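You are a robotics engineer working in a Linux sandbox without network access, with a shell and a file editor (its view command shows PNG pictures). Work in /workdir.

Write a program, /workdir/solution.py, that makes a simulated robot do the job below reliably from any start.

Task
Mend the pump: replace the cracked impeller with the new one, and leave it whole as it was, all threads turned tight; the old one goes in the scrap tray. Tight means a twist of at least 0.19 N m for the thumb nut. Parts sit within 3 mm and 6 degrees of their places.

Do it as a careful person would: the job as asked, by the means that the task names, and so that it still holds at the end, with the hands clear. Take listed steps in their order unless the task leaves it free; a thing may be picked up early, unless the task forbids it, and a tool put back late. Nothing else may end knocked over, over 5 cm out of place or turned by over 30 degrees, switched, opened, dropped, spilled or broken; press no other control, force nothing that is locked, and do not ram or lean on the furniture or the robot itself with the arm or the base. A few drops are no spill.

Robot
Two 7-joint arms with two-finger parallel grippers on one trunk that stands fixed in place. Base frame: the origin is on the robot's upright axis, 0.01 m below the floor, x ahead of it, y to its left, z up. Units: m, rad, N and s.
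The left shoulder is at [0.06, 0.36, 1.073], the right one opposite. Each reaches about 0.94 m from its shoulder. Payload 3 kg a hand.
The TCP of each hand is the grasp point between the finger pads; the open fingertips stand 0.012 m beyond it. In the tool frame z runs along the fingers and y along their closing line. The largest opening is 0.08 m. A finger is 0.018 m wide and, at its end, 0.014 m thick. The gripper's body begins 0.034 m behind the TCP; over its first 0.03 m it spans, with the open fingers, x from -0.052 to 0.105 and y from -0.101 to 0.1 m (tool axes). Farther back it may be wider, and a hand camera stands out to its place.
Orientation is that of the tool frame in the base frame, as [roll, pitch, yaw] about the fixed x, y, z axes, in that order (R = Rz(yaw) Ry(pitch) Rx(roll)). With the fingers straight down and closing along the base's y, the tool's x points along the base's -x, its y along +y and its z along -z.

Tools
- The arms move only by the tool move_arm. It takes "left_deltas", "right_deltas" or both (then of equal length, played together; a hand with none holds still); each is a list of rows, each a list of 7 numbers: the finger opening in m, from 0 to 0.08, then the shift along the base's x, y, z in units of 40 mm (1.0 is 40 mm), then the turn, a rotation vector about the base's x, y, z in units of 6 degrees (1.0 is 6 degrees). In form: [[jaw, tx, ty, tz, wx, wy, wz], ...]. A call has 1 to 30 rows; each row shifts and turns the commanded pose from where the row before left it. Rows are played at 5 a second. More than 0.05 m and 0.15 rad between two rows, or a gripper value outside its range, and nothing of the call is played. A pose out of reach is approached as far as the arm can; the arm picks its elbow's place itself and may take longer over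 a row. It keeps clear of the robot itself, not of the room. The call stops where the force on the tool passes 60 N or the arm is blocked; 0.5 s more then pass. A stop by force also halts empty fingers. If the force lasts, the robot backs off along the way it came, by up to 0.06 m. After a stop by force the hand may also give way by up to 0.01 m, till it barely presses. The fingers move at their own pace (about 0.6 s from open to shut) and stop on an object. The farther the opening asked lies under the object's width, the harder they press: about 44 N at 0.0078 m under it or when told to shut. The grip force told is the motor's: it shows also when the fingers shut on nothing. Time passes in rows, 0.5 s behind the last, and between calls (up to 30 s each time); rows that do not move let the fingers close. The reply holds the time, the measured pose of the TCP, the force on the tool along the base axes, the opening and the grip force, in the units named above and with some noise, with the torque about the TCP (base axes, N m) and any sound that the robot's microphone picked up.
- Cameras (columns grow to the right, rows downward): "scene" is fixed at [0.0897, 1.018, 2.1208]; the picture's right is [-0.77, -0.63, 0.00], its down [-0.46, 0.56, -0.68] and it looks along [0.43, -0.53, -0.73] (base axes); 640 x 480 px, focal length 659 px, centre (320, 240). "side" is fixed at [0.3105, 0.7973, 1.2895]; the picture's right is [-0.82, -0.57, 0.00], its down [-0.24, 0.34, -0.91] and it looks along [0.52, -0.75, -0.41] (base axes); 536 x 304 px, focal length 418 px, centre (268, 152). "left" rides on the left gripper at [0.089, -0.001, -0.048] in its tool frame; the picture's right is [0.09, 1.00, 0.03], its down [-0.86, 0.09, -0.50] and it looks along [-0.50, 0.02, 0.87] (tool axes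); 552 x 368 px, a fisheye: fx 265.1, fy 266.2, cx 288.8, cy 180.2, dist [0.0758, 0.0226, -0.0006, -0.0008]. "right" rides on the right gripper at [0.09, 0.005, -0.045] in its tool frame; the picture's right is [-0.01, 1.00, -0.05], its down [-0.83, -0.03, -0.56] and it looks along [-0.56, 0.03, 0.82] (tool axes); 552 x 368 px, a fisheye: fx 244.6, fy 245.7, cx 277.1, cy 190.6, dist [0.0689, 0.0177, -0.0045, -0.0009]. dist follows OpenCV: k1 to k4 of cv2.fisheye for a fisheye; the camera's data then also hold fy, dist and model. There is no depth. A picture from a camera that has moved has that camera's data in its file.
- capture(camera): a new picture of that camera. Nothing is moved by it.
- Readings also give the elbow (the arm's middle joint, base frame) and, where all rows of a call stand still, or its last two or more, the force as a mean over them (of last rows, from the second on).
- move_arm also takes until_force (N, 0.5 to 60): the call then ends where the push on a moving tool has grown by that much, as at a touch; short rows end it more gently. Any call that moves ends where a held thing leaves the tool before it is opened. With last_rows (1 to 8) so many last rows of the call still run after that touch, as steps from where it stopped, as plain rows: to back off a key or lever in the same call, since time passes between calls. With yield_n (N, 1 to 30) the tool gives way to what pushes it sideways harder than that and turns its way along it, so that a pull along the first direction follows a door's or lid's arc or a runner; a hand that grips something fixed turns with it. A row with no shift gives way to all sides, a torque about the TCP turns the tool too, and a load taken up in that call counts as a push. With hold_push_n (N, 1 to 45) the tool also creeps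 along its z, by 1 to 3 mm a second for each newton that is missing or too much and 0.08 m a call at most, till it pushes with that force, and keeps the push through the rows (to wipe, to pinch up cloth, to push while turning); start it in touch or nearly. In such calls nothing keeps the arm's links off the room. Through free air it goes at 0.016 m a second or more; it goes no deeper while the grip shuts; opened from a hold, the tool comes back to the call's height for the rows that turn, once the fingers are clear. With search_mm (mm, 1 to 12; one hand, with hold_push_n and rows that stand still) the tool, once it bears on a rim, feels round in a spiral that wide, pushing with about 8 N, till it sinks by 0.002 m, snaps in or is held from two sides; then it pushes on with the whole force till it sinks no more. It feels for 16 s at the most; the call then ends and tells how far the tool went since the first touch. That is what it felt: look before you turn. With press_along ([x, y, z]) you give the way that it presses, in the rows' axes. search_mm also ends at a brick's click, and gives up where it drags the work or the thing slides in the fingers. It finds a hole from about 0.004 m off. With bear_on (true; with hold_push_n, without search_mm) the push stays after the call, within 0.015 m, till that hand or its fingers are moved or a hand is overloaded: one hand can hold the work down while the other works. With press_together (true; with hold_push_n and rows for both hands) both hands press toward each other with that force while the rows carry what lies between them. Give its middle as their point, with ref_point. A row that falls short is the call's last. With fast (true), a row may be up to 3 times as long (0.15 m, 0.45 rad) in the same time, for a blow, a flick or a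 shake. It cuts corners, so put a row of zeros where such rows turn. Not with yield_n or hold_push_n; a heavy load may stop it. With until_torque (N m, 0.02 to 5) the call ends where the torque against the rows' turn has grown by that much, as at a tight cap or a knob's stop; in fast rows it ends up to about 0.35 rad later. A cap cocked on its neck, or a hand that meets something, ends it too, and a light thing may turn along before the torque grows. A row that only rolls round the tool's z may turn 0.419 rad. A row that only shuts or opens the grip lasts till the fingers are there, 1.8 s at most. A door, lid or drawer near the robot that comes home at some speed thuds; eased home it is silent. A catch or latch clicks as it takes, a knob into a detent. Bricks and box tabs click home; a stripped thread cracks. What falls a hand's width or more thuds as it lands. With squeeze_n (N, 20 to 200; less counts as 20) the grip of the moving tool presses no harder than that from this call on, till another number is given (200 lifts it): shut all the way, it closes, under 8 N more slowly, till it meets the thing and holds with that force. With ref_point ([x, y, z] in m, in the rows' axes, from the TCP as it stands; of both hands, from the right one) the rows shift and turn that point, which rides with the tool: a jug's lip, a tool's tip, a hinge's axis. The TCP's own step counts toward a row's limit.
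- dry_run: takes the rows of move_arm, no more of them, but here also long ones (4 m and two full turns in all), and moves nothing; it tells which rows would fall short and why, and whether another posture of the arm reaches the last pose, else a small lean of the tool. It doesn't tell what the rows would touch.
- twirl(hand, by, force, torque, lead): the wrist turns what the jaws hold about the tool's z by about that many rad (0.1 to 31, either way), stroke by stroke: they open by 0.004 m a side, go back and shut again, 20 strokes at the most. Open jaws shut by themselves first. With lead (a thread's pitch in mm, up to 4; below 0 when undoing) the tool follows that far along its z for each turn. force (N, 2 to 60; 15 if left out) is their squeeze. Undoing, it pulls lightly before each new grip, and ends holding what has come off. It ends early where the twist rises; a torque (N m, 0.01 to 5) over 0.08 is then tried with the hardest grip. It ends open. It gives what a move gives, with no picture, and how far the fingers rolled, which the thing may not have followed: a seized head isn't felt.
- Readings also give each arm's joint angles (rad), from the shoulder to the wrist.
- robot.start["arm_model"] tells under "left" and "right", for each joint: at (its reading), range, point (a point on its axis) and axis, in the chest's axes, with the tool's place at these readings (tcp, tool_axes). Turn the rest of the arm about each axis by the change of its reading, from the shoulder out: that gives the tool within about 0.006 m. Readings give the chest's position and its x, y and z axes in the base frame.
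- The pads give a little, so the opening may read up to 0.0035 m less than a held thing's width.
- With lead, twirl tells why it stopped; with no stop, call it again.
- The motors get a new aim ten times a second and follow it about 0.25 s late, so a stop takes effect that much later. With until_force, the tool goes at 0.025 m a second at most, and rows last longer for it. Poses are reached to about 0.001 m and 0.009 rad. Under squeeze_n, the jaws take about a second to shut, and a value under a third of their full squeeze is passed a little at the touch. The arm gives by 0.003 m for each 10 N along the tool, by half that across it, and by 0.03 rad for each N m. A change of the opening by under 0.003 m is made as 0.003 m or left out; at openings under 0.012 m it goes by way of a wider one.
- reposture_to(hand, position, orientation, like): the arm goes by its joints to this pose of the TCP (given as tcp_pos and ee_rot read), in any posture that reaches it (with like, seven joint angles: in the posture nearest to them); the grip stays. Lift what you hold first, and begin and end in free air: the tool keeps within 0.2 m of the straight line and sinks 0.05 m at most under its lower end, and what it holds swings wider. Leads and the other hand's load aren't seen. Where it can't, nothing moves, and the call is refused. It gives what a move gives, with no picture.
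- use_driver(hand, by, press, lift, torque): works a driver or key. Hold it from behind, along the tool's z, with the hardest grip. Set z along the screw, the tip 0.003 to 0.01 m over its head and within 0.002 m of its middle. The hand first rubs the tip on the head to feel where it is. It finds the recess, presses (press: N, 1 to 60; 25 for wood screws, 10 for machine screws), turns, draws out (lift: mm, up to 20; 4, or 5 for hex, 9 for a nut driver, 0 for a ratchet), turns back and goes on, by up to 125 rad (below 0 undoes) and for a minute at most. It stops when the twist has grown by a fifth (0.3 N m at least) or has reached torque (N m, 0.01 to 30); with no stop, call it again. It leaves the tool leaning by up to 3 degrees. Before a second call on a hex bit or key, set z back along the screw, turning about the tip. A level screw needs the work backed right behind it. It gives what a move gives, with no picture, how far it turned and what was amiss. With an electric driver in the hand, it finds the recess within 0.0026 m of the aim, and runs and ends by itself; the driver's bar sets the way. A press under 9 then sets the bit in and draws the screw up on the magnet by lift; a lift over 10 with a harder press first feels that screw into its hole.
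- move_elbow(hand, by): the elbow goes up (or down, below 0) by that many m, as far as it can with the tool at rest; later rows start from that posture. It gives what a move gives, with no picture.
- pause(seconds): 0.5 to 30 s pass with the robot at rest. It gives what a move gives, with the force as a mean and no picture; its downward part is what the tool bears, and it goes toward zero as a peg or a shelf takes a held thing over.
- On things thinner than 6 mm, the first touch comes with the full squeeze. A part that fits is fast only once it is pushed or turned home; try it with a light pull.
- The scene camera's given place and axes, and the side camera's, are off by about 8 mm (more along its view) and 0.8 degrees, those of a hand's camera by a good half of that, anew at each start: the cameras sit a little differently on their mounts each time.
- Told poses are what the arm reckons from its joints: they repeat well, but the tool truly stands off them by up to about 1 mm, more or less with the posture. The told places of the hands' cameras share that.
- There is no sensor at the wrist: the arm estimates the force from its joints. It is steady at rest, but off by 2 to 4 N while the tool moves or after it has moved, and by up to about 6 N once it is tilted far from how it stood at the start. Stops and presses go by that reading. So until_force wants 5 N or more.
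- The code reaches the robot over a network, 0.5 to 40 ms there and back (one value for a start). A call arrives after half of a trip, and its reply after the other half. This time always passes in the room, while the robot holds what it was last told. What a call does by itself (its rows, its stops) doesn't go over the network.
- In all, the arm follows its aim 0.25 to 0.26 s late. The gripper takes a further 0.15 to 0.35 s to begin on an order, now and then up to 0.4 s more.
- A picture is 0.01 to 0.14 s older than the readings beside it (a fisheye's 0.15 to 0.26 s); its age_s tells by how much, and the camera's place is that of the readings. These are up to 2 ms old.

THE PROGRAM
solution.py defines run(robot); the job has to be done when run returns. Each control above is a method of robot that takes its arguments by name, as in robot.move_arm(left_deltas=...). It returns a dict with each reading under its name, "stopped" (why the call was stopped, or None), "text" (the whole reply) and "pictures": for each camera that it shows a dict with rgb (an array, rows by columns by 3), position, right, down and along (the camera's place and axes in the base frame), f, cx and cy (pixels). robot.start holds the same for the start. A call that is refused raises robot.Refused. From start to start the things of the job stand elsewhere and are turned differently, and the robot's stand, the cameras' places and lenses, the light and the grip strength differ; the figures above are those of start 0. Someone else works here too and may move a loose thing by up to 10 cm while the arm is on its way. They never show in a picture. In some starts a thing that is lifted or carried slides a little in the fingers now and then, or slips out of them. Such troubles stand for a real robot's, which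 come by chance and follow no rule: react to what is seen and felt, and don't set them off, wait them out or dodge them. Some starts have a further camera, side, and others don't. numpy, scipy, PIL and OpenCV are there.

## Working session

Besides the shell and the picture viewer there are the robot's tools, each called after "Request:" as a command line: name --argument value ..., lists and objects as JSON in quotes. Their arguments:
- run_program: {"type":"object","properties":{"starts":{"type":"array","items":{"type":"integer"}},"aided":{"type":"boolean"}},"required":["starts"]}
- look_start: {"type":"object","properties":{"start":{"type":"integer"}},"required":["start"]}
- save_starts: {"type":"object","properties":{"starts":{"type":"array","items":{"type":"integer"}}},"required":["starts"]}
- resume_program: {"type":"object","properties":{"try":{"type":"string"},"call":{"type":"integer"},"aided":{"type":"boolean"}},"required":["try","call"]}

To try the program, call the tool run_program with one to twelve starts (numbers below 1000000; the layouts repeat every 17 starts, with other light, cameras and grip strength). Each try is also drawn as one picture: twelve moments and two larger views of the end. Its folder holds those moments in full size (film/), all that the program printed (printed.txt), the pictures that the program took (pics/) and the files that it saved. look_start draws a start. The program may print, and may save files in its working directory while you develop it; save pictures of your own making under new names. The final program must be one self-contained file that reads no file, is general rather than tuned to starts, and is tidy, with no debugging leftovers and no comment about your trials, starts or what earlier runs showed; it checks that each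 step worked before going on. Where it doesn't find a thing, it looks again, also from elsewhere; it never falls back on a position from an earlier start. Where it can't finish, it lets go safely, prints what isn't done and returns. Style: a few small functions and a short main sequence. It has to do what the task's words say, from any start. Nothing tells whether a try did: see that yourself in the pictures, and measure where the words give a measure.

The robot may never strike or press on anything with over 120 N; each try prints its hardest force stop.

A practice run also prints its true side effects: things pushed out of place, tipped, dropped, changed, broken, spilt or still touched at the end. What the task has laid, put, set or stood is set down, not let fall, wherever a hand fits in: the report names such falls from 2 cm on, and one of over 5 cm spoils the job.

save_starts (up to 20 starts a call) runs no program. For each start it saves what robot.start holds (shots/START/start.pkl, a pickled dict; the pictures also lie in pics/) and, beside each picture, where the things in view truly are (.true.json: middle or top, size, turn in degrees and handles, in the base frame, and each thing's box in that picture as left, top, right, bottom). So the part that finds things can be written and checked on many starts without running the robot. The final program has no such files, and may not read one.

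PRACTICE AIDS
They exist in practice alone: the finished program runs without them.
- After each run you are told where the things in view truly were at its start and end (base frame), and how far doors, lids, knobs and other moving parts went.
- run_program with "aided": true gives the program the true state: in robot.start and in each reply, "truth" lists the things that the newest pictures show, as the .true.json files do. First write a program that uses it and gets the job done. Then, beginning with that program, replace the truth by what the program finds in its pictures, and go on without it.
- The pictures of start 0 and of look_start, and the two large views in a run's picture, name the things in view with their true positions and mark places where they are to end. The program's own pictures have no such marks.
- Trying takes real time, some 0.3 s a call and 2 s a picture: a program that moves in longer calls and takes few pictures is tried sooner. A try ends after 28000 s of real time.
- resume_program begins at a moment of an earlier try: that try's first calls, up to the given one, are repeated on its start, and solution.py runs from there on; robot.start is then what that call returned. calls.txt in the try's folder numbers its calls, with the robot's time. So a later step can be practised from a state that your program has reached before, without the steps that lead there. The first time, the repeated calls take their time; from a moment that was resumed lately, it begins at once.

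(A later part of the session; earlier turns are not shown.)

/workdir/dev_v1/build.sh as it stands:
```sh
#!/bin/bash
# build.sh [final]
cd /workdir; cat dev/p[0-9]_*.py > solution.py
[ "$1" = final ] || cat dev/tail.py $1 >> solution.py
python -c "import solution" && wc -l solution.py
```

```bash
cd /workdir && dev/build.sh && cat dev/t6.py && cat dev/lib.py && cat dev/lg.sh && ls runs
```

```text
1354 solution.py
from lib import *
import re,time
cases=[]
for d in sorted(glob.glob('/workdir/runs/013_start*')):
    k=0
    for l in open(d+'/log.txt'):
        if 'DROP' in l: k+=1
        m=re.search(r'DROP (\w+).* v(\d+) landed.*foot (\S+) .*tilt (\d+) \[(.*)\]',l)
        if m and int(m[3])>-100: cases.append((d,m[1],int(m[2]),int(m[4]),np.array(m[5].split(),float),k-1))
def work(case):
    d,name,n,tilt,c,k=case
    high,*views=[loadv(f'{d}/v{k:03d}.pkl') for k in (n,n+1,n+2)]; b=bench_of(views[0]); part=[*b.nuts,b.cover,b.old][k]
    out='%s %-7s v%d true %3d'%(d[-7:],name,n,tilt)
    for vs,grid in ((views,grid_round(c+[.02,.03,0],.14,.14)),([high],grid_round(b.board[:3] - [0.1, 0, 0], *(b.board_half + [0.18, 0.2])))):
        t=time.process_time(); best=sight_part(b,part,vs,grid)
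        if best.pose is None: out+=' | none'; continue
        err=(placed(corners_of(part.shape)[:,2].max()/2*UP,best.pose)-c)*1e3
        out+=' | %3.0f err %s L %.2f %.0fs'%(np.degrees(tilt_of(best.pose)),err.round(0).astype(int),best.likeness,time.process_time()-t)
        if len(vs)>1:
            part.pose=best.pose; t=time.process_time(); g=best_grasp(b,b.arms[0],part)
            if g is None: out+=' NOGRASP'; continue
            hold=compose(inverse(g),part.pose); cost,l=best_landing(b,b.arms[0],part,hold,free_places(b,part,b.arms[:1]))
            out+=' hand %.0f'%np.degrees(tilt_of(g))+(' NOLAND' if l is None else ' -> %.0f left %.0f c%.0f %.0fs'%(np.degrees(tilt_of(l)),np.degrees(tilt_of(compose(l,hold))),cost,time.process_time()-t))
    return out
if __name__=='__main__':
    from multiprocessing import Pool
    for r in Pool(2).imap(work,[c for c in cases if len(sys.argv)<2 or c[1] in sys.argv[1:]]): print(r,flush=True)
import sys,pickle,glob
sys.path.insert(0,'/workdir/dev')
for _f in sorted(glob.glob('/workdir/dev/p[0-9]_*.py')): exec(compile(open(_f).read(),_f,'exec'))
from mont import grid
from PIL import Image
np.set_printoptions(precision=4,suppress=True,linewidth=170)
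def loadv(f,mount=None):
    d=pickle.load(open(f,'rb'))
    if d['pic']['rgb'] is None: d['pic']['rgb']=cv2.imdecode(d['pic']['png'],1)
    pose=d['pose'] if 'pose' in d else pose_from(d['pos'],d['R']@FINGERS_DOWN)
    v=View(d['pic'],pose,float(d.get('width',0.08)),d.get('mount',np.zeros(6)) if mount is None else mount); v.truth=d.get('truth'); v.side=d.get('side'); v.d=d
    return v
def tr(v,name): return [t if 'centre' in t else dict(t,centre=t['top'],foot_top_z=[t['top'][2]-.004,0]) for t in v.truth if t['name']==name]
def tpose(t): return pose_at([*t['centre'][:2],t['foot_top_z'][0]],np.radians(t['yaw']))
def draw(v,sets,s=3,size=None,centre=None):
    im=cv2.resize(v.picture['rgb'],None,fx=s,fy=s,interpolation=cv2.INTER_CUBIC)
    for px,col in sets:
        for p in px: cv2.circle(im,tuple(int(round(q)) for q in (p+0.5)*s-0.5),1 if s>1.5 else 0,col,-1)
    if size:
        c=((centre if centre is not None else sets[0][0].mean(0))*s).astype(int); w=int(size*s/2)
        im=np.pad(im,((w,w),(w,w),(0,0))); c=np.clip(c,0,np.array(im.shape[1::-1])-2*w); im=im[c[1]:c[1]+2*w,c[0]:c[0]+2*w]
    return im[::-1,::-1]
def save(ims,cols,f='v/a.png'): Image.fromarray(grid(ims,cols)).save(f)

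import types,os
def bench_of(v):
    st=v.d['state']; start=pickle.load(open(sorted(glob.glob('/workdir/shots/*/start.pkl'))[0],'rb'))
    b=Bench(types.SimpleNamespace(start=start)); b.resize(st['scale']); b.board,b.board_half=st['board'],st['half']
    for p,(n,pose,m) in zip((b.pump,b.tray,*b.pump_parts),st['parts']):
        p.pose=pose; p.mounted=bool(m) if isinstance(m,(bool,np.bool_)) else m is not None
    b.tray.shape=[block(*2*np.array(st.get('tray',[.045,.062])),0,.022)]
    b.arms.sort(key=lambda a:a.side!=st.get('first',v.side))
    return b
#!/bin/bash
# lg.sh dir from to : log lines of calls from..to
awk -v a=$2 -v b=$3 '$1>=a && $1<=b' /workdir/runs/$1/log.txt | sed -E 's/ +/ /g; s/; the commanded pose.*//; s/stopped in row/STOP/; s/the force on the tool changed by as much as was asked/touch/; s/ \| 0.0 0.0 / | /g' | cut -c1-${4:-135}
003_start1
004_start1
005_start0
005_start11
005_start13
005_start6
006_start1
006_start11
007_start1
007_start11
008_start1
009_start1
010_start0
010_start1
010_start10
010_start12
010_start13
010_start16
010_start2
010_start3
010_start4
010_start5
010_start7
010_start8
011_start1
011_start2
011_start4
011_start8
012_start1
012_start2
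012_start3
012_start4
013_start0
013_start1
013_start11
013_start12
013_start13
013_start14
013_start15
013_start4
013_start5
013_start6
013_start7
013_start9
014_start0
```

Request:
run_program --starts '[0,2,3,8,10,12]' --aided true

```text
start 0: the program ran to its end; ended at 1065 s after 595 calls; force stops 0; side effects: none; picture: runs/015_start0/film.png
truly, at the start (base frame, m): drain pump middle [0.82, 0.305, 0.81], turned -104.0 degrees; new impeller middle [0.767, 0.035, 0.779], turned -75.0 degrees; pump cover middle [0.815, 0.306, 0.859], turned -104.0 degrees; thumb nut middle [0.828, 0.357, 0.854], turned -104.0 degrees; thumb nut middle [0.802, 0.256, 0.854], turned -104.0 degrees; scrap tray top [0.869, -0.025, 0.765], turned 166.0 degrees
truly, at the end (base frame, m): drain pump middle [0.821, 0.307, 0.81], turned -105.0 degrees; new impeller middle [0.816, 0.308, 0.837], turned -60.0 degrees; pump cover middle [0.817, 0.308, 0.859], turned -105.0 degrees; thumb nut middle [0.829, 0.358, 0.854], turned -65.0 degrees; thumb nut middle [0.802, 0.258, 0.854], turned -78.0 degrees; cracked impeller middle [0.84, -0.018, 0.782], turned -117.0 degrees; scrap tray top [0.869, -0.025, 0.765], turned 166.0 degrees
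The pump is mended.

start 2: the program ran to its end; ended at 1274 s after 403 calls; force stops 0; side effects: none; picture: runs/015_start2/film.png
truly, at the start (base frame, m): drain pump middle [0.804, 0.262, 0.837], turned -119.0 degrees; new impeller middle [0.655, 0.153, 0.796], turned 49.0 degrees; pump cover middle [0.8, 0.264, 0.886], turned -119.0 degrees; thumb nut middle [0.823, 0.307, 0.881], turned -119.0 degrees; thumb nut middle [0.776, 0.221, 0.881], turned -119.0 degrees; scrap tray top [0.91, 0.036, 0.792], turned 116.0 degrees
truly, at the end (base frame, m): drain pump middle [0.803, 0.263, 0.837], turned -119.0 degrees; new impeller middle [0.655, 0.153, 0.796], turned 49.0 degrees; pump cover middle [0.585, 0.261, 0.797], turned -119.0 degrees; thumb nut middle [0.726, 0.36, 0.796], turned 75.0 degrees; thumb nut middle [0.745, 0.141, 0.796], turned 163.0 degrees; cracked impeller middle [0.887, 0.052, 0.81], turned -105.0 degrees; scrap tray top [0.91, 0.036, 0.792], turned 116.0 degrees
Trouble: the cracked impeller can't be found.
Trouble: the cracked impeller can't be found.
Trouble: the cracked impeller can't be found.
Trouble: the cracked impeller can't be found.
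Trouble: the cracked impeller can't be found.
Not done: scrap (cracked impeller), mount (new impeller), mount (cover), mount (left nut), mount (right nut), put back (pump).

start 3: the program ran to its end; ended at 804 s after 344 calls; force stops 0; side effects: none; picture: runs/015_start3/film.png
truly, at the start (base frame, m): drain pump middle [0.794, 0.102, 0.865], turned -129.0 degrees; new impeller middle [0.634, 0.001, 0.83], turned -56.0 degrees; pump cover middle [0.79, 0.105, 0.917], turned -129.0 degrees; thumb nut middle [0.824, 0.147, 0.911], turned -129.0 degrees; thumb nut middle [0.756, 0.063, 0.911], turned -129.0 degrees; scrap tray top [0.822, -0.082, 0.817], turned -69.0 degrees; scrap tray middle [0.822, -0.082, 0.826], turned -69.0 degrees
truly, at the end (base frame, m): drain pump middle [0.795, 0.101, 0.865], turned -129.0 degrees; new impeller middle [0.791, 0.105, 0.894], turned -63.0 degrees; pump cover middle [0.791, 0.105, 0.917], turned -130.0 degrees; thumb nut middle [0.825, 0.147, 0.911], turned 62.0 degrees; thumb nut middle [0.756, 0.063, 0.911], turned 61.0 degrees; cracked impeller middle [0.82, -0.086, 0.836], turned -114.0 degrees; scrap tray top [0.822, -0.082, 0.817], turned -69.0 degrees
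The pump is mended.

start 8: the program ran to its end; ended at 858 s after 380 calls; force stops 0; side effects: none; picture: runs/015_start8/film.png
truly, at the start (base frame, m): drain pump middle [0.787, -0.102, 0.844], turned -65.0 degrees; new impeller middle [0.692, -0.247, 0.812], turned -80.0 degrees; pump cover middle [0.782, -0.105, 0.893], turned -65.0 degrees; thumb nut middle [0.759, -0.055, 0.888], turned -65.0 degrees; thumb nut middle [0.805, -0.155, 0.888], turned -65.0 degrees; scrap tray top [0.812, -0.29, 0.797], turned 50.0 degrees; blue work board middle [0.795, -0.08, 0.789], turned -99.0 degrees
truly, at the end (base frame, m): drain pump middle [0.784, -0.104, 0.844], turned -69.0 degrees; new impeller middle [0.778, -0.106, 0.871], turned -73.0 degrees; pump cover middle [0.779, -0.106, 0.893], turned -69.0 degrees; thumb nut middle [0.758, -0.055, 0.888], turned -16.0 degrees; thumb nut middle [0.798, -0.158, 0.888], turned 2.0 degrees; cracked impeller middle [0.813, -0.29, 0.816], turned -100.0 degrees; scrap tray top [0.813, -0.29, 0.797], turned 50.0 degrees
The pump is mended.

start 10: the program ran to its end; ended at 1346 s after 626 calls; force stops 0; side effects: none; picture: runs/015_start10/film.png
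truly, at the start (base frame, m): drain pump middle [0.809, -0.068, 0.786], turned -60.0 degrees; new impeller middle [0.74, -0.265, 0.756], turned 158.0 degrees; pump cover middle [0.804, -0.071, 0.835], turned -60.0 degrees; thumb nut middle [0.78, -0.028, 0.83], turned -60.0 degrees; thumb nut middle [0.829, -0.114, 0.83], turned -60.0 degrees; scrap tray top [0.94, -0.296, 0.742], turned -157.0 degrees; orange t-shirt middle [0.839, 0.335, 0.764], its own corners (two of the hem, then the upper outer ends) [[0.862, 0.258, 0.733], [0.837, 0.327, 0.733], [0.924, 0.405, 0.733], [0.777, 0.264, 0.733]], the middle of its top edge [0.842, 0.422, 0.737], 20% lying open
truly, at the end (base frame, m): drain pump middle [0.658, -0.063, 0.785], turned 153.0 degrees; new impeller middle [0.657, -0.059, 0.812], turned 13.0 degrees; pump cover middle [0.655, -0.059, 0.833], turned 153.0 degrees; thumb nut middle [0.701, -0.082, 0.832], turned 133.0 degrees; thumb nut middle [0.669, -0.214, 0.736], turned 9.0 degrees; cracked impeller middle [0.915, -0.303, 0.759], turned -83.0 degrees; scrap tray top [0.939, -0.296, 0.742], turned -157.0 degrees
Trouble: the fingers lost the left nut.
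Trouble: the pump isn't where it was.
Trouble: the pump isn't where it was.
Trouble: the fingers lost the left nut.
Trouble: the pump isn't where it was.
Trouble: the pump isn't where it was.
Trouble: the left nut doesn't turn tight.
Trouble: the pump isn't where it was.
Not done: mount (left nut), mount (right nut), put back (pump).

start 12: the program ran to its end; ended at 630 s after 293 calls; force stops 0; side effects: none; picture: runs/015_start12/film.png
truly, at the start (base frame, m): drain pump middle [0.668, 0.273, 0.862], turned -59.0 degrees; new impeller middle [0.586, 0.038, 0.825], turned 133.0 degrees; pump cover middle [0.662, 0.27, 0.913], turned -59.0 degrees; thumb nut middle [0.633, 0.319, 0.908], turned -59.0 degrees; thumb nut middle [0.692, 0.222, 0.908], turned -59.0 degrees; scrap tray top [0.809, 0.085, 0.815], turned -95.0 degrees; scrap tray middle [0.809, 0.085, 0.824], turned -95.0 degrees; blue work board middle [0.701, 0.246, 0.806], turned -76.0 degrees
truly, at the end (base frame, m): drain pump middle [0.661, 0.273, 0.862], turned -62.0 degrees; new impeller middle [0.657, 0.27, 0.89], turned -167.0 degrees; pump cover middle [0.472, 0.216, 0.821], turned -62.0 degrees; thumb nut middle [0.602, 0.404, 0.819], turned -46.0 degrees; thumb nut middle [0.692, 0.094, 0.819], turned -27.0 degrees; cracked impeller middle [0.806, 0.103, 0.833], turned -81.0 degrees; scrap tray top [0.809, 0.085, 0.815], turned -95.0 degrees
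Trouble: the pump isn't where it was.
Trouble: the pump isn't where it was.
Trouble: the pump isn't where it was.
Trouble: the pump isn't where it was.
Trouble: the pump isn't where it was.
Not done: mount (cover), mount (left nut), mount (right nut), put back (pump).
```

```bash
cd /workdir && for s in 2 10 12; do echo == $s; grep -nE "^ *[0-9]+ +[0-9.]+  [a-z!]|TROUBLE|END" runs/015_start$s/log.txt | sed -E 's/ +/ /g' | cut -d: -f2 | cut -c1-70 | tr '\n' ';'; echo; done
```

```text
== 2
 0 0.0 take_stock pump; 25 60.2 draw_near pump; 27 63.3 put_aside left nut; 67 192.3 put_aside left nut; 69 195.2 put_aside right nut; 110 327.8 put_aside right nut; 112 332.2 put_aside cover; 127 357.9 put_aside cover; 129 360.4 scrap cracked impeller; 146 391.3 scrap cracked impeller; 194 553.1 !! TROUBLE the cracked impeller can't be found; 194 553.1 free_hands ; 196 563.3 scrap cracked impeller; 248 738.2 !! TROUBLE the cracked impeller can't be found; 248 738.2 free_hands ; 250 748.3 scrap cracked impeller; 298 909.1 !! TROUBLE the cracked impeller can't be found; 298 909.1 free_hands ; 300 919.7 scrap cracked impeller; 348 1082.8 !! TROUBLE the cracked impeller can't be found; 348 1082.8 free_hands ; 350 1093.1 scrap cracked impeller; 398 1255.1 !! TROUBLE the cracked impeller can't be found; 398 1255.1 free_hands ; 400 1265.5 free_hands ; 403 1273.7 END cpu 422;
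== 10
 0 0.0 take_stock pump; 26 63.9 draw_near pump; 38 87.9 draw_near pump; 42 94.7 put_aside left nut; 80 212.2 put_aside left nut; 82 216.3 put_aside right nut; 119 331.6 put_aside right nut; 121 334.0 put_aside cover; 137 360.0 put_aside cover; 139 362.1 scrap cracked impeller; 158 395.2 scrap cracked impeller; 164 403.1 mount new impeller; 189 449.9 mount new impeller; 191 451.6 mount cover; 211 480.6 mount cover; 213 482.3 mount left nut; 246 603.8 !! TROUBLE the fingers lost the left nut; 246 603.8 free_hands ; 250 609.2 mount left nut; 252 613.0 !! TROUBLE the pump isn't where it was; 252 613.0 free_hands ; 254 616.4 mount left nut; 295 739.4 !! TROUBLE the pump isn't where it was; 295 739.4 free_hands ; 303 755.4 mount left nut; 341 883.7 !! TROUBLE the fingers lost the left nut; 341 883.7 free_hands ; 345 889.6 mount left nut; 347 893.3 !! TROUBLE the pump isn't where it was; 347 893.3 free_hands ; 349 896.8 mount left nut; 389 1016.8 !! TROUBLE the pump isn't where it was; 389 1016.8 free_hands ; 397 1033.7 mount left nut; 615 1324.9 !! TROUBLE the left nut doesn't turn tight; 615 1324.9 free_hands ; 619 1330.4 mount left nut; 621 1333.9 !! TROUBLE the pump isn't where it was; 621 1333.9 free_hands ; 623 1337.4 free_hands ; 626 1345.7 END cpu 30;
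== 12
 0 0.0 take_stock pump; 26 60.3 draw_near pump; 28 63.3 put_aside left nut; 71 198.5 put_aside left nut; 73 202.4 put_aside right nut; 116 336.2 put_aside right nut; 118 339.0 put_aside cover; 133 364.9 put_aside cover; 135 368.4 scrap cracked impeller; 152 398.7 scrap cracked impeller; 156 403.4 mount new impeller; 179 436.9 mount new impeller; 181 438.6 mount cover; 193 456.8 !! TROUBLE the pump isn't where it was; 193 456.8 free_hands ; 201 472.5 mount cover; 215 494.6 !! TROUBLE the pump isn't where it was; 215 494.6 free_hands ; 223 510.1 mount cover; 238 533.0 !! TROUBLE the pump isn't where it was; 238 533.0 free_hands ; 246 548.5 mount cover; 260 570.2 !! TROUBLE the pump isn't where it was; 260 570.2 free_hands ; 268 585.8 mount cover; 282 607.6 !! TROUBLE the pump isn't where it was; 282 607.6 free_hands ; 290 623.1 free_hands ; 293 630.0 END cpu 23;
```

```bash
cd /workdir && dev/lg.sh 015_start10 213 256 150
```

```text
 213 482.3 TRUE pump cover [776. -81. 835.] foot 0.816 yaw -59.0 tilt 0
 213 482.3 fit (v42) [776.2 -82.5 815.9 | -58.6] d [0.9 0.7 0.0] L 0.94
 213 482.3 fit (v42) [776.1 -82.6 816.1 | -58.6] d [-0.1 -0.1 0.2] L 0.95
 213 482.3 mount left nut
 213 482.3 inspect left nut
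 213 482.3 locate right left nut
 214 484.9 . r 10 [668.1 14.5 896.4] F [ 0.9 -1.1 0.8] Tz 0.0 w 79.7 0.0 
 215 484.9 fit (v43) [668.5 14.6 737.1 | -0.4 0.0 -45.9] d [0.6 0.2 -0.8] L 0.90
 215 484.9 best_grasp right left nut -> [668.5 14.7 751.4 | -0.4 0.0 -45.9]
 215 484.9 pick_up right left nut
 215 484.9 best_grasp right left nut -> [668.5 14.7 751.4 | -0.4 0.0 -45.9]
 216 489.8 . r 19 [668.2 15.4 780.8] F [ 1.2 -0.3 0.2] Tz 0.07 w 40.5 0.0 
 217 489.8 fit (v43 v44) [668.1 14.4 737.4 | -0.5 -0.2 -46.2] d [-0.4 -0.2 0.3] L 0.79
 217 489.8 close_on right left nut [668.0 14.6 751.7 | -0.4 0.0 -45.9]
 218 490.8 . r 2 [668.3 15.3 781.1] F [ 1.2 -0.3 0.1] Tz 0.06 w 40.5 0.0 
 219 494.5 . r 16 until_f=6 [668.1 14.9 751.1] F [1. 0.6 2. ] Tz 0.23 w 40.5 0.1 
 219 494.5 lower right -> -0.0005919
 220 495.4 . r 2 [668.2 14.9 751.3] F [0.9 0.5 1.9] Tz 0.23 w 40.5 0.1 
 221 496.5 . r 1 squeeze=200 [668.2 14.9 751.3] F [1. 0.5 2. ] Tz 0.24 w 23.5 39.2 
 222 498.2 . r 6 [668.1 14.6 776.4] F [ 1.2 -1. -2. ] Tz 0.18 w 23.5 39.4 
 222 498.2 check_hold right
 223 498.2 TRUE thumb nut [667. 15. 771.] foot 0.763 yaw -45.0 tilt 0
 223 498.2 fit (v45) [668.0 14.7 763.0 | -0.5 -0.2 -46.1] d [0.1 0.6 0.5] L 0.77
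 223 498.2 fit (v45) [667.1 15.7 763.7 | 0.2 -0.2 -46.0] d [-0.9 1.6 1.2] L 0.79
 223 498.2 insert left nut
 223 498.2 carry right [750.0 -39.5 863.1 | -0.3 -0.2 121.4]
 224 505.0 . r 30 [749.9 -39.5 862.9] F [ 0.2 0.9 -1.5] Tz -0.11 w 23.5 39.1 
 224 505.0 check_hold right
 225 505.0 TRUE thumb nut [749. -38. 857.] foot 0.849 yaw 122.0 tilt 1
 225 505.0 fit (v46) [750.1 -39.7 849.9 | 0.1 -0.2 121.1] d [0.1 0.0 0.4] L 0.82
 225 505.0 fit (v46) [750.7 -40.7 850.4 | -0.6 -0.3 121.5] d [0.7 -1.0 0.9] L 0.83
 225 505.0 fit (v46) [776.8 -83.0 815.9 | -58.2] d [0.6 -0.4 0.0] L 0.87
 225 505.0 fit (v46) [750.2 -40.3 821.8 | -58.2] d [-0.1 0.1 0.0] L 0.00
 226 506.3 . r 3 [750.1 -39.8 852.6] F [ 0.9 -0.9 0.9] Tz 0.14 w 23.5 39.3 
 227 507.9 . r 9 until_f=6 [750.1 -40.5 847.5] F [ 0.3 -1.1 0.1] Tz 0.01 w 23.5 38.8 STOP 6 (right hand): touch
 228 509.6 . r 7 until_f=6 [750.0 -40.6 840.6] F [ 0.3 -1.6 0.2] Tz 0.12 w 23.5 38.9 STOP 6 (right hand): touch
 228 509.6 lower right -> -0.000244
 229 511.7 . r 8 [750.0 -40.5 840.5] F [-1.4 -3.3 1.9] Tz 0.03 w 23.5 38.9 
 230 512.8 . r 1 squeeze=200 [750.3 -39.7 840.4] F [ 2.3 -1.4 0.3] Tz 0.13 w 33.5 0.1 
 230 512.8 screw_tight right left nut [750.1 -40.8 839.8 | 121.8]
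 231 513.7 . r 2 [750.1 -39.4 839.4] F [ 0.4 -1.2 1.1] Tz 0.06 w 33.5 0.1 
 232 524.0 . r 30 squeeze=30 [749.8 -40.4 839.4] F [-0.9 -2.5 2.4] Tz 0.14 w 23.2 26.9 
 233 524.9 . r 2 [749.8 -40.3 839.4] F [-1. -2.7 2.6] Tz 0.14 w 23.2 27.5 
 234 535.6 . r 30 squeeze=30 [749.7 -40.3 839.9] F [-1.5 -2.3 1. ] Tz 0.2 w 23.5 26.9 
 235 536.5 . r 2 [749.7 -40.3 839.9] F [-2.2 -2.3 1.5] Tz 0.18 w 23.5 26.6 
 236 546.7 . r 30 squeeze=30 [749.6 -40.2 839.5] F [-1.3 -3.9 0.2] Tz -0.1 w 23.8 27.1 
 237 547.6 . r 2 [749.6 -40.1 839.5] F [-1.1 -3.7 0.3] Tz -0.1 w 23.8 27.2 
 238 558.3 . r 30 squeeze=30 [749.5 -39.3 839.6] F [ 1. 0.3 -0.4] Tz 0.13 w 23.2 27.3 
 239 559.2 . r 2 [749.5 -39.3 839.6] F [ 1.1 0.1 -0.4] Tz 0.12 w 23.2 27.4 
 240 569.9 . r 30 squeeze=30 [749.4 -39.7 840.0] F [-1.7 -2.4 1.3] Tz 0.11 w 23.5 26.8 
 241 570.8 . r 2 [749.4 -39.7 840.0] F [-1.4 -2.2 1.3] Tz 0.11 w 23.5 26.7 
 242 581.3 . r 30 squeeze=30 [749.4 -39.1 840.0] F [ 0.8 -0.6 1.1] Tz -0.03 w 23.2 26.2 
 243 582.2 . r 2 [749.4 -39.1 840.0] F [ 0.5 -0.3 0.5] Tz -0.03 w 23.2 27.3 
 244 592.6 . r 30 squeeze=30 [749.2 -39.2 839.7] F [-0.1 -3.7 1.3] Tz 0.08 w 23.2 26.9 
 245 593.5 . r 2 [749.3 -39.1 839.7] F [ 1.4 -3.4 -0.4] Tz -0.05 w 23.2 26.7 
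 246 603.8 . r 30 squeeze=30 [749.2 -34.5 840.4] F [1.8 2.8 1.5] Tz 0.09 w 0.0 30.8 STOP 30 (right hand): the held thing left the tool
 246 603.8 !! TROUBLE the fingers lost the left nut
 246 603.8 free_hands 
 247 604.9 . r 1 squeeze=200 [748.3 -34.1 840.3] F [ 0.3 4.8 -0.3] Tz 0.12 w 7.8 0.1 
 248 605.8 . r 2 [748.9 -35.4 860.0] F [2.3 0.1 1. ] Tz 0.18 w 8.1 0.0 
 249 607.5 . r 6 [748.9 -35.1 886.6] F [-1.1 1.2 0.7] Tz 0.11 w 8.1 0.0 
 250 609.2 . l 6 [419.9 479.3 1162.7] F [-1.5 1.9 -0.2] Tz -0.01 w 79.9 0.1 
 250 609.2 mount left nut
 250 609.2 inspect left nut
 251 613.0 . r 12 [750.3 -41.7 896.7] F [ 1.5 -1.4 -0.9] Tz -0.09 w 79.9 0.1 
 252 613.0 TRUE drain pump [ 740. -104. 786.] foot 0.738 yaw -107.0 tilt 0
 252 613.0 TRUE new impeller [ 735. -102. 814.] foot 0.796 yaw 113.0 tilt 0
 252 613.0 TRUE pump cover [ 736. -102. 835.] foot 0.816 yaw -107.0 tilt 0
 252 613.0 TRUE thumb nut [749. -55. 830.] foot 0.822 yaw 176.0 tilt 0
 252 613.0 TRUE thumb nut [ 669. -214. 736.] foot 0.728 yaw 9.0 tilt 0
 252 613.0 fit (v47) [778.3 -83.3 815.9 | -57.7] d [1.5 -0.3 0.0] L 0.03
 252 613.0 !! TROUBLE the pump isn't where it was
 252 613.0 free_hands 
 253 614.7 . r 6 [750.3 -41.7 896.7] F [ 1.5 -1.3 -0.8] Tz -0.09 w 79.9 0.1 
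 254 616.4 . l 6 [419.9 479.3 1162.7] F [-1.6 1.9 -0.3] Tz 0.0 w 79.9 0.0 
 254 616.4 mount left nut
 254 616.4 inspect left nut
 254 616.4 locate right pump
 255 620.7 . r 19 [776.1 -83.7 897.1] F [-0.6 -1.1 -0.9] Tz 0.15 w 79.9 0.0 
 256 620.7 sight_pump (v48) ([735.8 -103.2 815.9 | -106.3] 0.7553 117.9) cpu 0
```

```bash
cd /workdir && dev/lg.sh 015_start12 181 195; dev/lg.sh 015_start2 140 162
```

```text
 181 438.6 TRUE new impeller [657. 270. 890.] foot 0.872 yaw -167.0 tilt 0
 181 438.6 fit (v34) [656.5 269.9 893.4 | -62.4] d [0.5 0.1 0.0] L 0.90
 181 438.6 fit (v34) [656.8 269.8 872.4 | -62.4] d [0.2 -0.1 -0.0] L 0.61
 181 438.6 mount cover
 181 438.6 inspect cover
 181 438.6 locate left cover
 182 441.6 . l 12 [471.6 214.8 977.8] F [ 2.5 -0.8 -0.8] Tz -0.02 w 80.0 0.1 
 183 441.6 fit (v35) [471.1 214.6 799.9 | 0.1 -0.0 -63.0] d [-0.1 -0.0 -0.5] L 0.77
 183 441.6 best_grasp left cover -> [471.0 214.6 827.2 | 0.1 -0.0 -18.0]
 183 441.6 pick_up left cover
 183 441.6 best_grasp left cover -> [471.0 214.6 827.2 | 0.1 -0.0 -18.0]
 184 444.2 . l 9 [471.3 214.4 857.3] F [ 1.3 -0.6 0.7] Tz -0.03 w 58.1 0.1 
 185 444.2 fit (v35 v36) [471.0 215.1 800.5 | 0.3 -0.6 -63.1] d [-0.1 0.5 0.6] L 0.71
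 185 444.2 close_on left cover [470.7 214.9 827.8 | 0.1 -0.0 -18.0]
 186 445.2 . l 2 [471.3 214.4 857.5] F [ 1.3 -0.6 0.6] Tz -0.03 w 58.1 0.1 
 187 448.9 . l 16 until_f=6 [471.2 215.1 827.8] F [ 1.7 -1.6 2.6] Tz 0.22 w 58.1 0.1 
 187 448.9 lower left -> 3.907e-05
 188 449.8 . l 2 [471.2 215.1 827.9] F [ 1.7 -1.5 2.5] Tz 0.21 w 58.1 0.0 
 189 451.2 . l 1 squeeze=200 [471.2 215.0 827.9] F [ 1.7 -1.6 2.6] Tz 0.21 w 41.7 41.0 
 190 452.9 . l 6 [471.3 215.1 852.8] F [ 1.8 -1.9 0.4] Tz -0.03 w 41.7 41.0 
 190 452.9 check_hold left
 191 452.9 fit (v37) [471.2 215.4 825.5 | 0.1 -0.6 -63.5] d [0.1 0.2 0.1] L 0.75
 191 452.9 fit (v37) [471.1 215.3 825.6 | -0.0 -0.6 -63.6] d [0.1 0.2 0.1] L 0.74
 191 452.9 fit (v37) [471.5 216.4 822.5 | 1.2 -2.7 -63.4] d [0.4 1.2 1.0] L 0.43
 191 452.9 fit (v37) [471.6 216.6 820.8 | 2.2 -1.2 -63.2] d [0.5 1.4 3.4] L 0.32
 191 452.9 fit (v37) [472.0 218.6 812.6 | 4.2 -3.5 -63.1] d [1.0 3.4 -0.8] L 0.26
 191 452.9 insert cover
 191 452.9 carry left [656.9 269.6 972.8 | 0.1 0.4 -16.8]
 192 456.8 . l 16 [657.2 270.0 972.8] F [ 1.5 -0.5 -0.6] Tz 0.0 w 41.7 40.3 
 192 456.8 check_hold left
 193 456.8 TRUE pump cover [657. 270. 965.] foot 0.945 yaw -62.0 tilt 0
 193 456.8 fit (v38) [656.4 270.4 945.6 | -0.1 0.2 -62.2] d [-0.6 0.1 0.1] L 0.87
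 193 456.8 fit (v38) [656.3 270.4 945.6 | -0.1 0.3 -62.2] d [-0.6 0.0 0.1] L 0.87
 193 456.8 fit (v38) [656.5 271.1 942.8 | 1.2 -2.2 -62.3] d [-0.4 0.8 1.2] L 0.52
 193 456.8 fit (v38) [656.4 271.4 939.8 | 2.0 1.1 -62.1] d [-0.5 1.1 2.3] L 0.38
 193 456.8 fit (v38) [656.6 272.4 935.7 | 2.9 -0.4 -62.1] d [-0.3 2.0 2.2] L 0.36
 193 456.8 fit (v38) [658.6 270.5 928.8 | 0.2 -3.4 -62.4] d [1.7 0.2 -0.7] L 0.27
 193 456.8 fit (v38) [656.4 270.3 893.4 | -62.4] d [-0.1 0.5 0.0] L 0.48
 193 456.8 !! TROUBLE the pump isn't where it was
 193 456.8 free_hands 
 193 456.8 set_down left ([471.5 214.7 800.6 | -62.4] [451.5 234.7 800.6 | -62.4] [451.5 194.7 800.6 | -62.4] [481.5 184.7 800.6 | -62.
 193 456.8 best_landing left cover -> (0.01161 [472.2 214.3 829.1 | 0.2 0.0 -17.2])
 193 456.8 carry left [472.2 214.3 854.1 | 0.2 0.0 -17.2]
 194 460.7 . l 16 [472.1 214.2 853.6] F [ 3.3 -1. -1.3] Tz 0.06 w 41.7 41.2 
 194 460.7 check_hold left
 195 460.7 fit (v39) [471.5 214.5 826.5 | -0.0 0.0 -62.7] d [0.2 -0.1 0.1] L 0.72
 195 460.7 fit (v39) [471.6 214.5 826.5 | 0.0 -0.1 -62.7] d [0.3 -0.0 0.1] L 0.73
 195 460.7 fit (v39) [471.9 215.6 823.4 | 1.3 -2.2 -62.5] d [0.6 1.0 1.0] L 0.42
 195 460.7 fit (v39) [472.1 216.0 820.8 | 3.9 -0.3 -62.1] d [0.8 1.5 2.4] L 0.30
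 195 460.7 fit (v39) [472.3 217.8 813.7 | 3.8 -3.6 -62.3] d [1.1 3.2 -0.7] L 0.27
 140 379.0 TRUE cracked impeller [798. 265. 890.] foot 0.872 yaw -119.0 tilt 0
 140 379.0 fit (v26) [797.0 265.2 872.9 | -0.1 0.0 -119.0] d [-1.0 0.5 0.0] L 0.58
 140 379.0 fit (v26) [796.8 265.4 872.9 | 0.6 0.9 -119.4] d [-1.2 0.6 -0.1] L 0.60
 140 379.0 fit (v26) [796.9 265.3 872.8 | 0.6 1.0 -119.3] d [-1.1 0.6 3.8] L 0.58
 140 379.0 set_down left ([907.9 37.5 792.0 | 25.6] [918.4 15.5 792.0 | 25.6] [897.4 59.5 792.0 | 25.6] [898.1 32.8 792.0 | 25.6])
 140 379.0 best_landing left cracked impeller -> (5.071 [872.5 59.8 835.7 | -10.8 -30.1 -19.6])
 140 379.0 carry left [872.5 59.8 860.7 | -10.8 -30.1 -19.6]
 141 383.3 . l 16 [872.1 59.6 861.0] F [-0.8 1.3 0.4] Tz 0.36 w 15.4 60.3 
 141 383.3 check_hold left
 142 383.3 TRUE cracked impeller [880. 56. 847.] foot 0.816 yaw -103.0 tilt 32
 142 383.3 fit (v27) [888.7 53.7 831.8 | -9.9 -30.4 -108.2] d [0.5 -0.5 -0.3] L 0.52
 142 383.3 fit (v27) [888.4 53.9 831.4 | -9.2 -28.2 -109.3] d [0.1 -0.3 -0.7] L 0.56
 142 383.3 fit (v27) [889.9 53.1 830.9 | -10.7 -29.0 -109.6] d [1.6 -1.1 2.8] L 0.37
 143 387.5 . l 22 until_f=6 [872.0 59.7 834.5] F [-0.7 0.8 1. ] Tz 0.24 w 15.4 60.0 STOP 17 (left hand): touch
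 143 387.5 lower left -> 0.0004825
 144 388.6 . l 1 squeeze=200 [871.9 59.7 834.4] F [-0.7 0.6 0.4] Tz 0.23 w 20.3 0.1 
 145 389.7 . l 1 squeeze=200 [871.9 59.7 834.4] F [-0.7 0.7 0.4] Tz 0.24 w 27.3 0.1 
 146 391.3 . l 5 [872.1 59.4 864.2] F [-1.6 1.8 -0.5] Tz 0.29 w 27.3 0.0 
 146 391.3 scrap cracked impeller
 146 391.3 locate left scrap tray
 147 394.4 . l 13 [768.5 91.1 1112.3] F [-0.8 1. -0.1] Tz 0.35 w 80.0 0.0 
 148 394.4 TRUE cracked impeller [887. 52. 810.] foot 0.792 yaw -105.0 tilt 0
 148 394.4 sight_tray v28 ([908.1 37.1 788.0 | 26.6] 0.9161 2330) cpu 0
 148 394.4 inspect cracked impeller
 148 394.4 locate left cracked impeller
 149 396.4 . l 7 [781.8 93.2 1077.0] F [-1.2 -0.9 -1. ] Tz 0.39 w 80.0 0.0 
 150 396.4 fit (v29) [886.3 57.7 804.3 | -11.5 -31.1 -109.0] d [-2.3 3.8 -1.0] L 0.17
 151 399.6 . l 13 [782.2 93.5 1076.8] F [0.1 1.5 0. ] Tz 0.4 w 80.0 0.2 
 152 399.6 fit (v29 v30) [884.1 55.3 803.6 | -10.4 -30.4 -108.3] d [-4.4 1.5 -1.7] L 0.18
 152 399.6 sight_part cracked impeller (v29 v30) ([887.1 52.4 790.4 | 0.1 0.9 2.8] 0.449 42.46) cpu 7
 153 409.6 . l 13 [782.4 91.2 1075.2] F [ 0.1 0.9 -0.8] Tz 0.46 w 80.0 0.0 
 154 409.6 fit (v31) [886.8 52.4 790.5 | -0.3 1.2 2.9] d [-0.3 0.0 0.1] L 0.44
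 155 412.8 . l 13 [782.3 91.7 1075.4] F [-0.4 0.7 0.6] Tz 0.16 w 80.0 0.0 
 156 412.8 fit (v31 v32) [887.2 52.5 790.7 | 0.4 0.7 2.8] d [0.0 0.2 0.3] L 0.44
 156 412.8 sight_part cracked impeller (v31 v32) ([885.9 53.4 791.8 | 1.2 1.8 5.5] 0.4501 42.77) cpu 6
 157 423.0 . l 16 [599.7 240.3 1162.7] F [-1.3 0.3 1.1] Tz 0.13 w 80.0 0.1 
 158 423.0 sight_part cracked impeller (v33) ([760.6 683.8 794.4 | -4.0 26.1 0.8] 0.4258 18.74) cpu 3
 159 430.6 . l 20 [760.4 684.1 947.3] F [-0.1 -0.8 -0.2] Tz 0.21 w 80.0 0.2 
 160 430.6 fit (v34) [763.7 685.3 795.7 | -4.7 26.7 1.1] d [3.0 1.6 1.3] L 0.13
 161 433.8 . l 13 [760.9 684.1 947.7] F [-0.4 0.4 0.4] Tz 0.38 w 80.0 0.0 
 162 433.8 fit (v34 v35) [761.2 684.9 795.4 | -3.9 26.3 0.6] d [0.5 1.2 1.0] L 0.04
 162 433.8 sight_part cracked impeller (v34 v35) ([832.0 682.4 810.4 | 114.7 88.0 -12.4] 0.3038 0.7246) cpu 7
```

```bash
cd /workdir && grep -E "TRUE (drain|thumb)" runs/015_start10/log.txt | sed -E 's/ +/ /g' | cut -c1-90; grep -E "TRUE (drain)" runs/015_start{0,3,8,12,2}/log.txt | sed -E 's/ +/ /g; s/runs.015_//; s/.log.txt//' | cut -c1-90; ls runs/015_start10/film
```

```text
 3 6.7 TRUE drain pump [809. -68. 786.] foot 0.738 yaw -60.0 tilt 0
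 3 6.7 TRUE thumb nut [780. -28. 830.] foot 0.822 yaw -60.0 tilt 0
 3 6.7 TRUE thumb nut [ 829. -114. 830.] foot 0.822 yaw -60.0 tilt 0
 40 92.2 TRUE drain pump [781. -80. 786.] foot 0.738 yaw -60.0 tilt 0
 40 92.2 TRUE thumb nut [751. -39. 830.] foot 0.822 yaw -60.0 tilt 0
 40 92.2 TRUE thumb nut [ 801. -125. 830.] foot 0.822 yaw -60.0 tilt 0
 74 198.2 TRUE drain pump [780. -78. 786.] foot 0.738 yaw -59.0 tilt 0
 74 198.2 TRUE thumb nut [750. -39. 853.] foot 0.845 yaw 120.0 tilt 0
 76 204.7 TRUE thumb nut [667. 16. 771.] foot 0.763 yaw -45.0 tilt 0
 82 216.3 TRUE thumb nut [667. 16. 746.] foot 0.738 yaw -45.0 tilt 0
 82 216.3 TRUE thumb nut [ 801. -124. 830.] foot 0.822 yaw -59.0 tilt 0
 113 318.8 TRUE drain pump [779. -80. 786.] foot 0.738 yaw -59.0 tilt 0
 113 318.8 TRUE thumb nut [ 801. -125. 853.] foot 0.845 yaw 114.0 tilt 0
 115 323.9 TRUE thumb nut [ 668. -214. 761.] foot 0.753 yaw 9.0 tilt 0
 121 334.0 TRUE thumb nut [668. 16. 746.] foot 0.738 yaw -45.0 tilt 0
 121 334.0 TRUE thumb nut [ 669. -214. 736.] foot 0.728 yaw 9.0 tilt 0
 223 498.2 TRUE thumb nut [667. 15. 771.] foot 0.763 yaw -45.0 tilt 0
 225 505.0 TRUE thumb nut [749. -38. 857.] foot 0.849 yaw 122.0 tilt 1
 252 613.0 TRUE drain pump [ 740. -104. 786.] foot 0.738 yaw -107.0 tilt 0
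 252 613.0 TRUE thumb nut [749. -55. 830.] foot 0.822 yaw 176.0 tilt 0
 252 613.0 TRUE thumb nut [ 669. -214. 736.] foot 0.728 yaw 9.0 tilt 0
 293 737.6 TRUE drain pump [ 743. -108. 786.] foot 0.738 yaw -113.0 tilt 0
 293 737.6 TRUE thumb nut [756. -60. 853.] foot 0.845 yaw -60.0 tilt 0
 295 739.4 TRUE thumb nut [749. -55. 857.] foot 0.849 yaw -60.0 tilt 0
 297 744.1 TRUE thumb nut [618. -85. 761.] foot 0.753 yaw -150.0 tilt 0
 297 744.1 TRUE thumb nut [ 669. -214. 736.] foot 0.728 yaw 9.0 tilt 0
 305 758.7 TRUE thumb nut [618. -86. 736.] foot 0.728 yaw -150.0 tilt 0
 317 777.9 TRUE thumb nut [757. -58. 857.] foot 0.849 yaw -67.0 tilt 0
 347 893.3 TRUE drain pump [690. -74. 785.] foot 0.734 yaw -180.0 tilt 1
 347 893.3 TRUE thumb nut [739. -69. 830.] foot 0.822 yaw -33.0 tilt 1
 347 893.3 TRUE thumb nut [ 669. -214. 736.] foot 0.728 yaw 9.0 tilt 0
 387 1014.9 TRUE thumb nut [739. -69. 853.] foot 0.844 yaw 68.0 tilt 1
 389 1016.8 TRUE thumb nut [740. -69. 857.] foot 0.849 yaw 67.0 tilt 1
 391 1022.0 TRUE thumb nut [ 757. -203. 772.] foot 0.764 yaw 172.0 tilt 1
 391 1022.0 TRUE thumb nut [ 669. -214. 736.] foot 0.728 yaw 9.0 tilt 0
 399 1038.2 TRUE thumb nut [ 757. -203. 746.] foot 0.738 yaw 173.0 tilt 0
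 409 1054.9 TRUE thumb nut [ 757. -203. 770.] foot 0.762 yaw 173.0 tilt 0
 411 1059.8 TRUE thumb nut [740. -71. 857.] foot 0.849 yaw 67.0 tilt 0
 411 1059.8 TRUE thumb nut [ 669. -214. 736.] foot 0.728 yaw 9.0 tilt 0
 621 1333.9 TRUE drain pump [658. -63. 785.] foot 0.727 yaw 153.0 tilt 6
 621 1333.9 TRUE thumb nut [701. -82. 832.] foot 0.822 yaw 133.0 tilt 6
start0: 3 6.5 TRUE drain pump [820. 305. 810.] foot 0.761 yaw -104.0 tilt 0
start0: 430 802.2 TRUE drain pump [820. 307. 810.] foot 0.761 yaw -105.0 tilt 0
start3: 3 4.8 TRUE drain pump [794. 102. 865.] foot 0.813 yaw -129.0 tilt 0
start3: 40 85.9 TRUE drain pump [773. 108. 865.] foot 0.813 yaw -129.0 tilt 0
start8: 3 7.1 TRUE drain pump [ 787. -102. 844.] foot 0.794 yaw -65.0 tilt 0
start8: 110 340.7 TRUE drain pump [ 785. -104. 844.] foot 0.794 yaw -68.0 tilt 0
start8: 182 464.7 TRUE drain pump [ 783. -105. 844.] foot 0.794 yaw -68.0 tilt 0
start12: 3 5.1 TRUE drain pump [668. 273. 862.] foot 0.811 yaw -59.0 tilt 0
start12: 110 325.4 TRUE drain pump [661. 273. 862.] foot 0.811 yaw -62.0 tilt 0
start2: 3 6.3 TRUE drain pump [804. 262. 837.] foot 0.788 yaw -119.0 tilt 0
00_0s.png
01_50s.png
02_92s.png
03_157s.png
04_228s.png
05_337s.png
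06_422s.png
07_593s.png
08_814s.png
09_1015s.png
10_1188s.png
11_1346s.png
```

```bash
cd /workdir && cat > dev/tz.sh <<'E'
#!/bin/bash
# twist series of felt strokes
awk '/ \. [lr] 5 squeeze=200/{printf "\n%s:", $1} / \. [lr] 1 \[/{for(i=1;i<=NF;i++) if($i=="Tz") {printf " %d", $(i+1)*100; g=$(i+4)}} /screw_tight/{printf "\n-- %s (grip %s)", $1, g} END{print " grip " g}' /workdir/runs/$1/log.txt
E
chmod +x dev/tz.sh; for s in 0 3 8 10; do echo "== $s"; dev/tz.sh 015_start$s; done
```

```text
== 0

-- 240 (grip ) 12 16 0 13 5 21 3 16 8 16 21 21 -1 5 6 9 -1 9 32 17 18 -10 3 7 2 15 8 -16 23 22 4 8 -2 3 10 1 4 28 0 -5 10 -5 23 -4 -10 18 -5 13 16 10 0 7 15 11 15 20 19 40 50 22 6 43 34 31 26 9 43 30 36 28 25 56 28 19 16 45 37 6 27 54 39 41 2 24 38 44 21 16 39 22 28 8 6 53 24 18 0 52 30 21 1 23 39 17 27 0 24 13 38 5 34 36 31 -2 11 38 11 30 16 33 46 28 6 9 46 31 12 4 56 45 30 6 22 34 30 0 -10 49 42 5 1 42 35 12 3 24 37 4 28 13 65 40 18 -11 40 48
-- 470 (grip 44.1) -8 16 12 2 -4 -9 4 -2 -3 20 4 -6 -8 11 12 9 15 20 14 2 6 16 -4 6 1 12 11 2 12 -2 0 -9 -1 12 7 4 -3 -3 -11 1 1 9 12 -1 1 7 7 -13 32 8 -10 6 20 3 -14 15 16 -2 -3 22 25 10 20 52 43 30 35 7 -10 52 26 14 -2 47 41 27 1 21 55 39 17 -6 45 44 30 -14 25 49 30 16 17 grip 43.9
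== 3

-- 225 (grip ) -9 -13 -9 -8 -28 -23 -6 0 -6 -10 -3 -8 -12 18 13 41 12 47
-- 283 (grip 43.9) -10 -26 -8 19 -10 4 -8 -11 -15 -3 1 -3 -12 15 45 50 16 23 grip 43.8
== 8

-- 220 (grip ) -3 -3 -9 -9 -4 -2 0 4 -6 -11 -3 -7 -11 -9 -16 -11 -12 -19 -21 -18 -13 -11 -5 -3 -5 -7 -9 -11 -9 -5 -2 4 -1 0 5 -1 20 28 57 41 64 42
-- 312 (grip 54.8) -13 -21 -11 -1 -3 -6 -8 -24 -16 -8 -10 -4 2 -5 -4 -9 -14 -8 -16 -18 -9 -20 -16 -18 -12 -15 -4 -6 -10 -11 -13 -10 -7 -8 16 25 45 66 grip 55.1
== 10

-- 230 (grip )
-- 325 (grip )
-- 416 (grip ) 3 10 7 -8 27 6 17 -11 18 35 28 17 14 -3 21 -1 5 5 6 12 13 5 5 12 -11 2 10 9 18 10 19 6 13 0 13 19 16 28 14 -1 -9 6 6 -5 1 17 18 12 16 4 28 8 12 8 -11 16 31 30 26 0 9 -2 2 36 18 5 7 14 14 14 15 22 9 8 10 8 7 23 7 19 6 8 15 15 -7 11 1 7 22 4 30 5 -14 18 20 -24 4 16 -1 -3 33 13 5 15 9 21 14 12 25 9 -3 17 0 10 19 8 18 -9 3 23 7 14 -10 9 25 9 28 -4 3 1 2 8 4 4 3 21 6 1 19 2 21 1 22 -9 26 11 15 12 9 -16 -7 22 26 -13 12 20 7 23 25 8 1 4 16 8 14 15 13 5 19 grip 30.1
```

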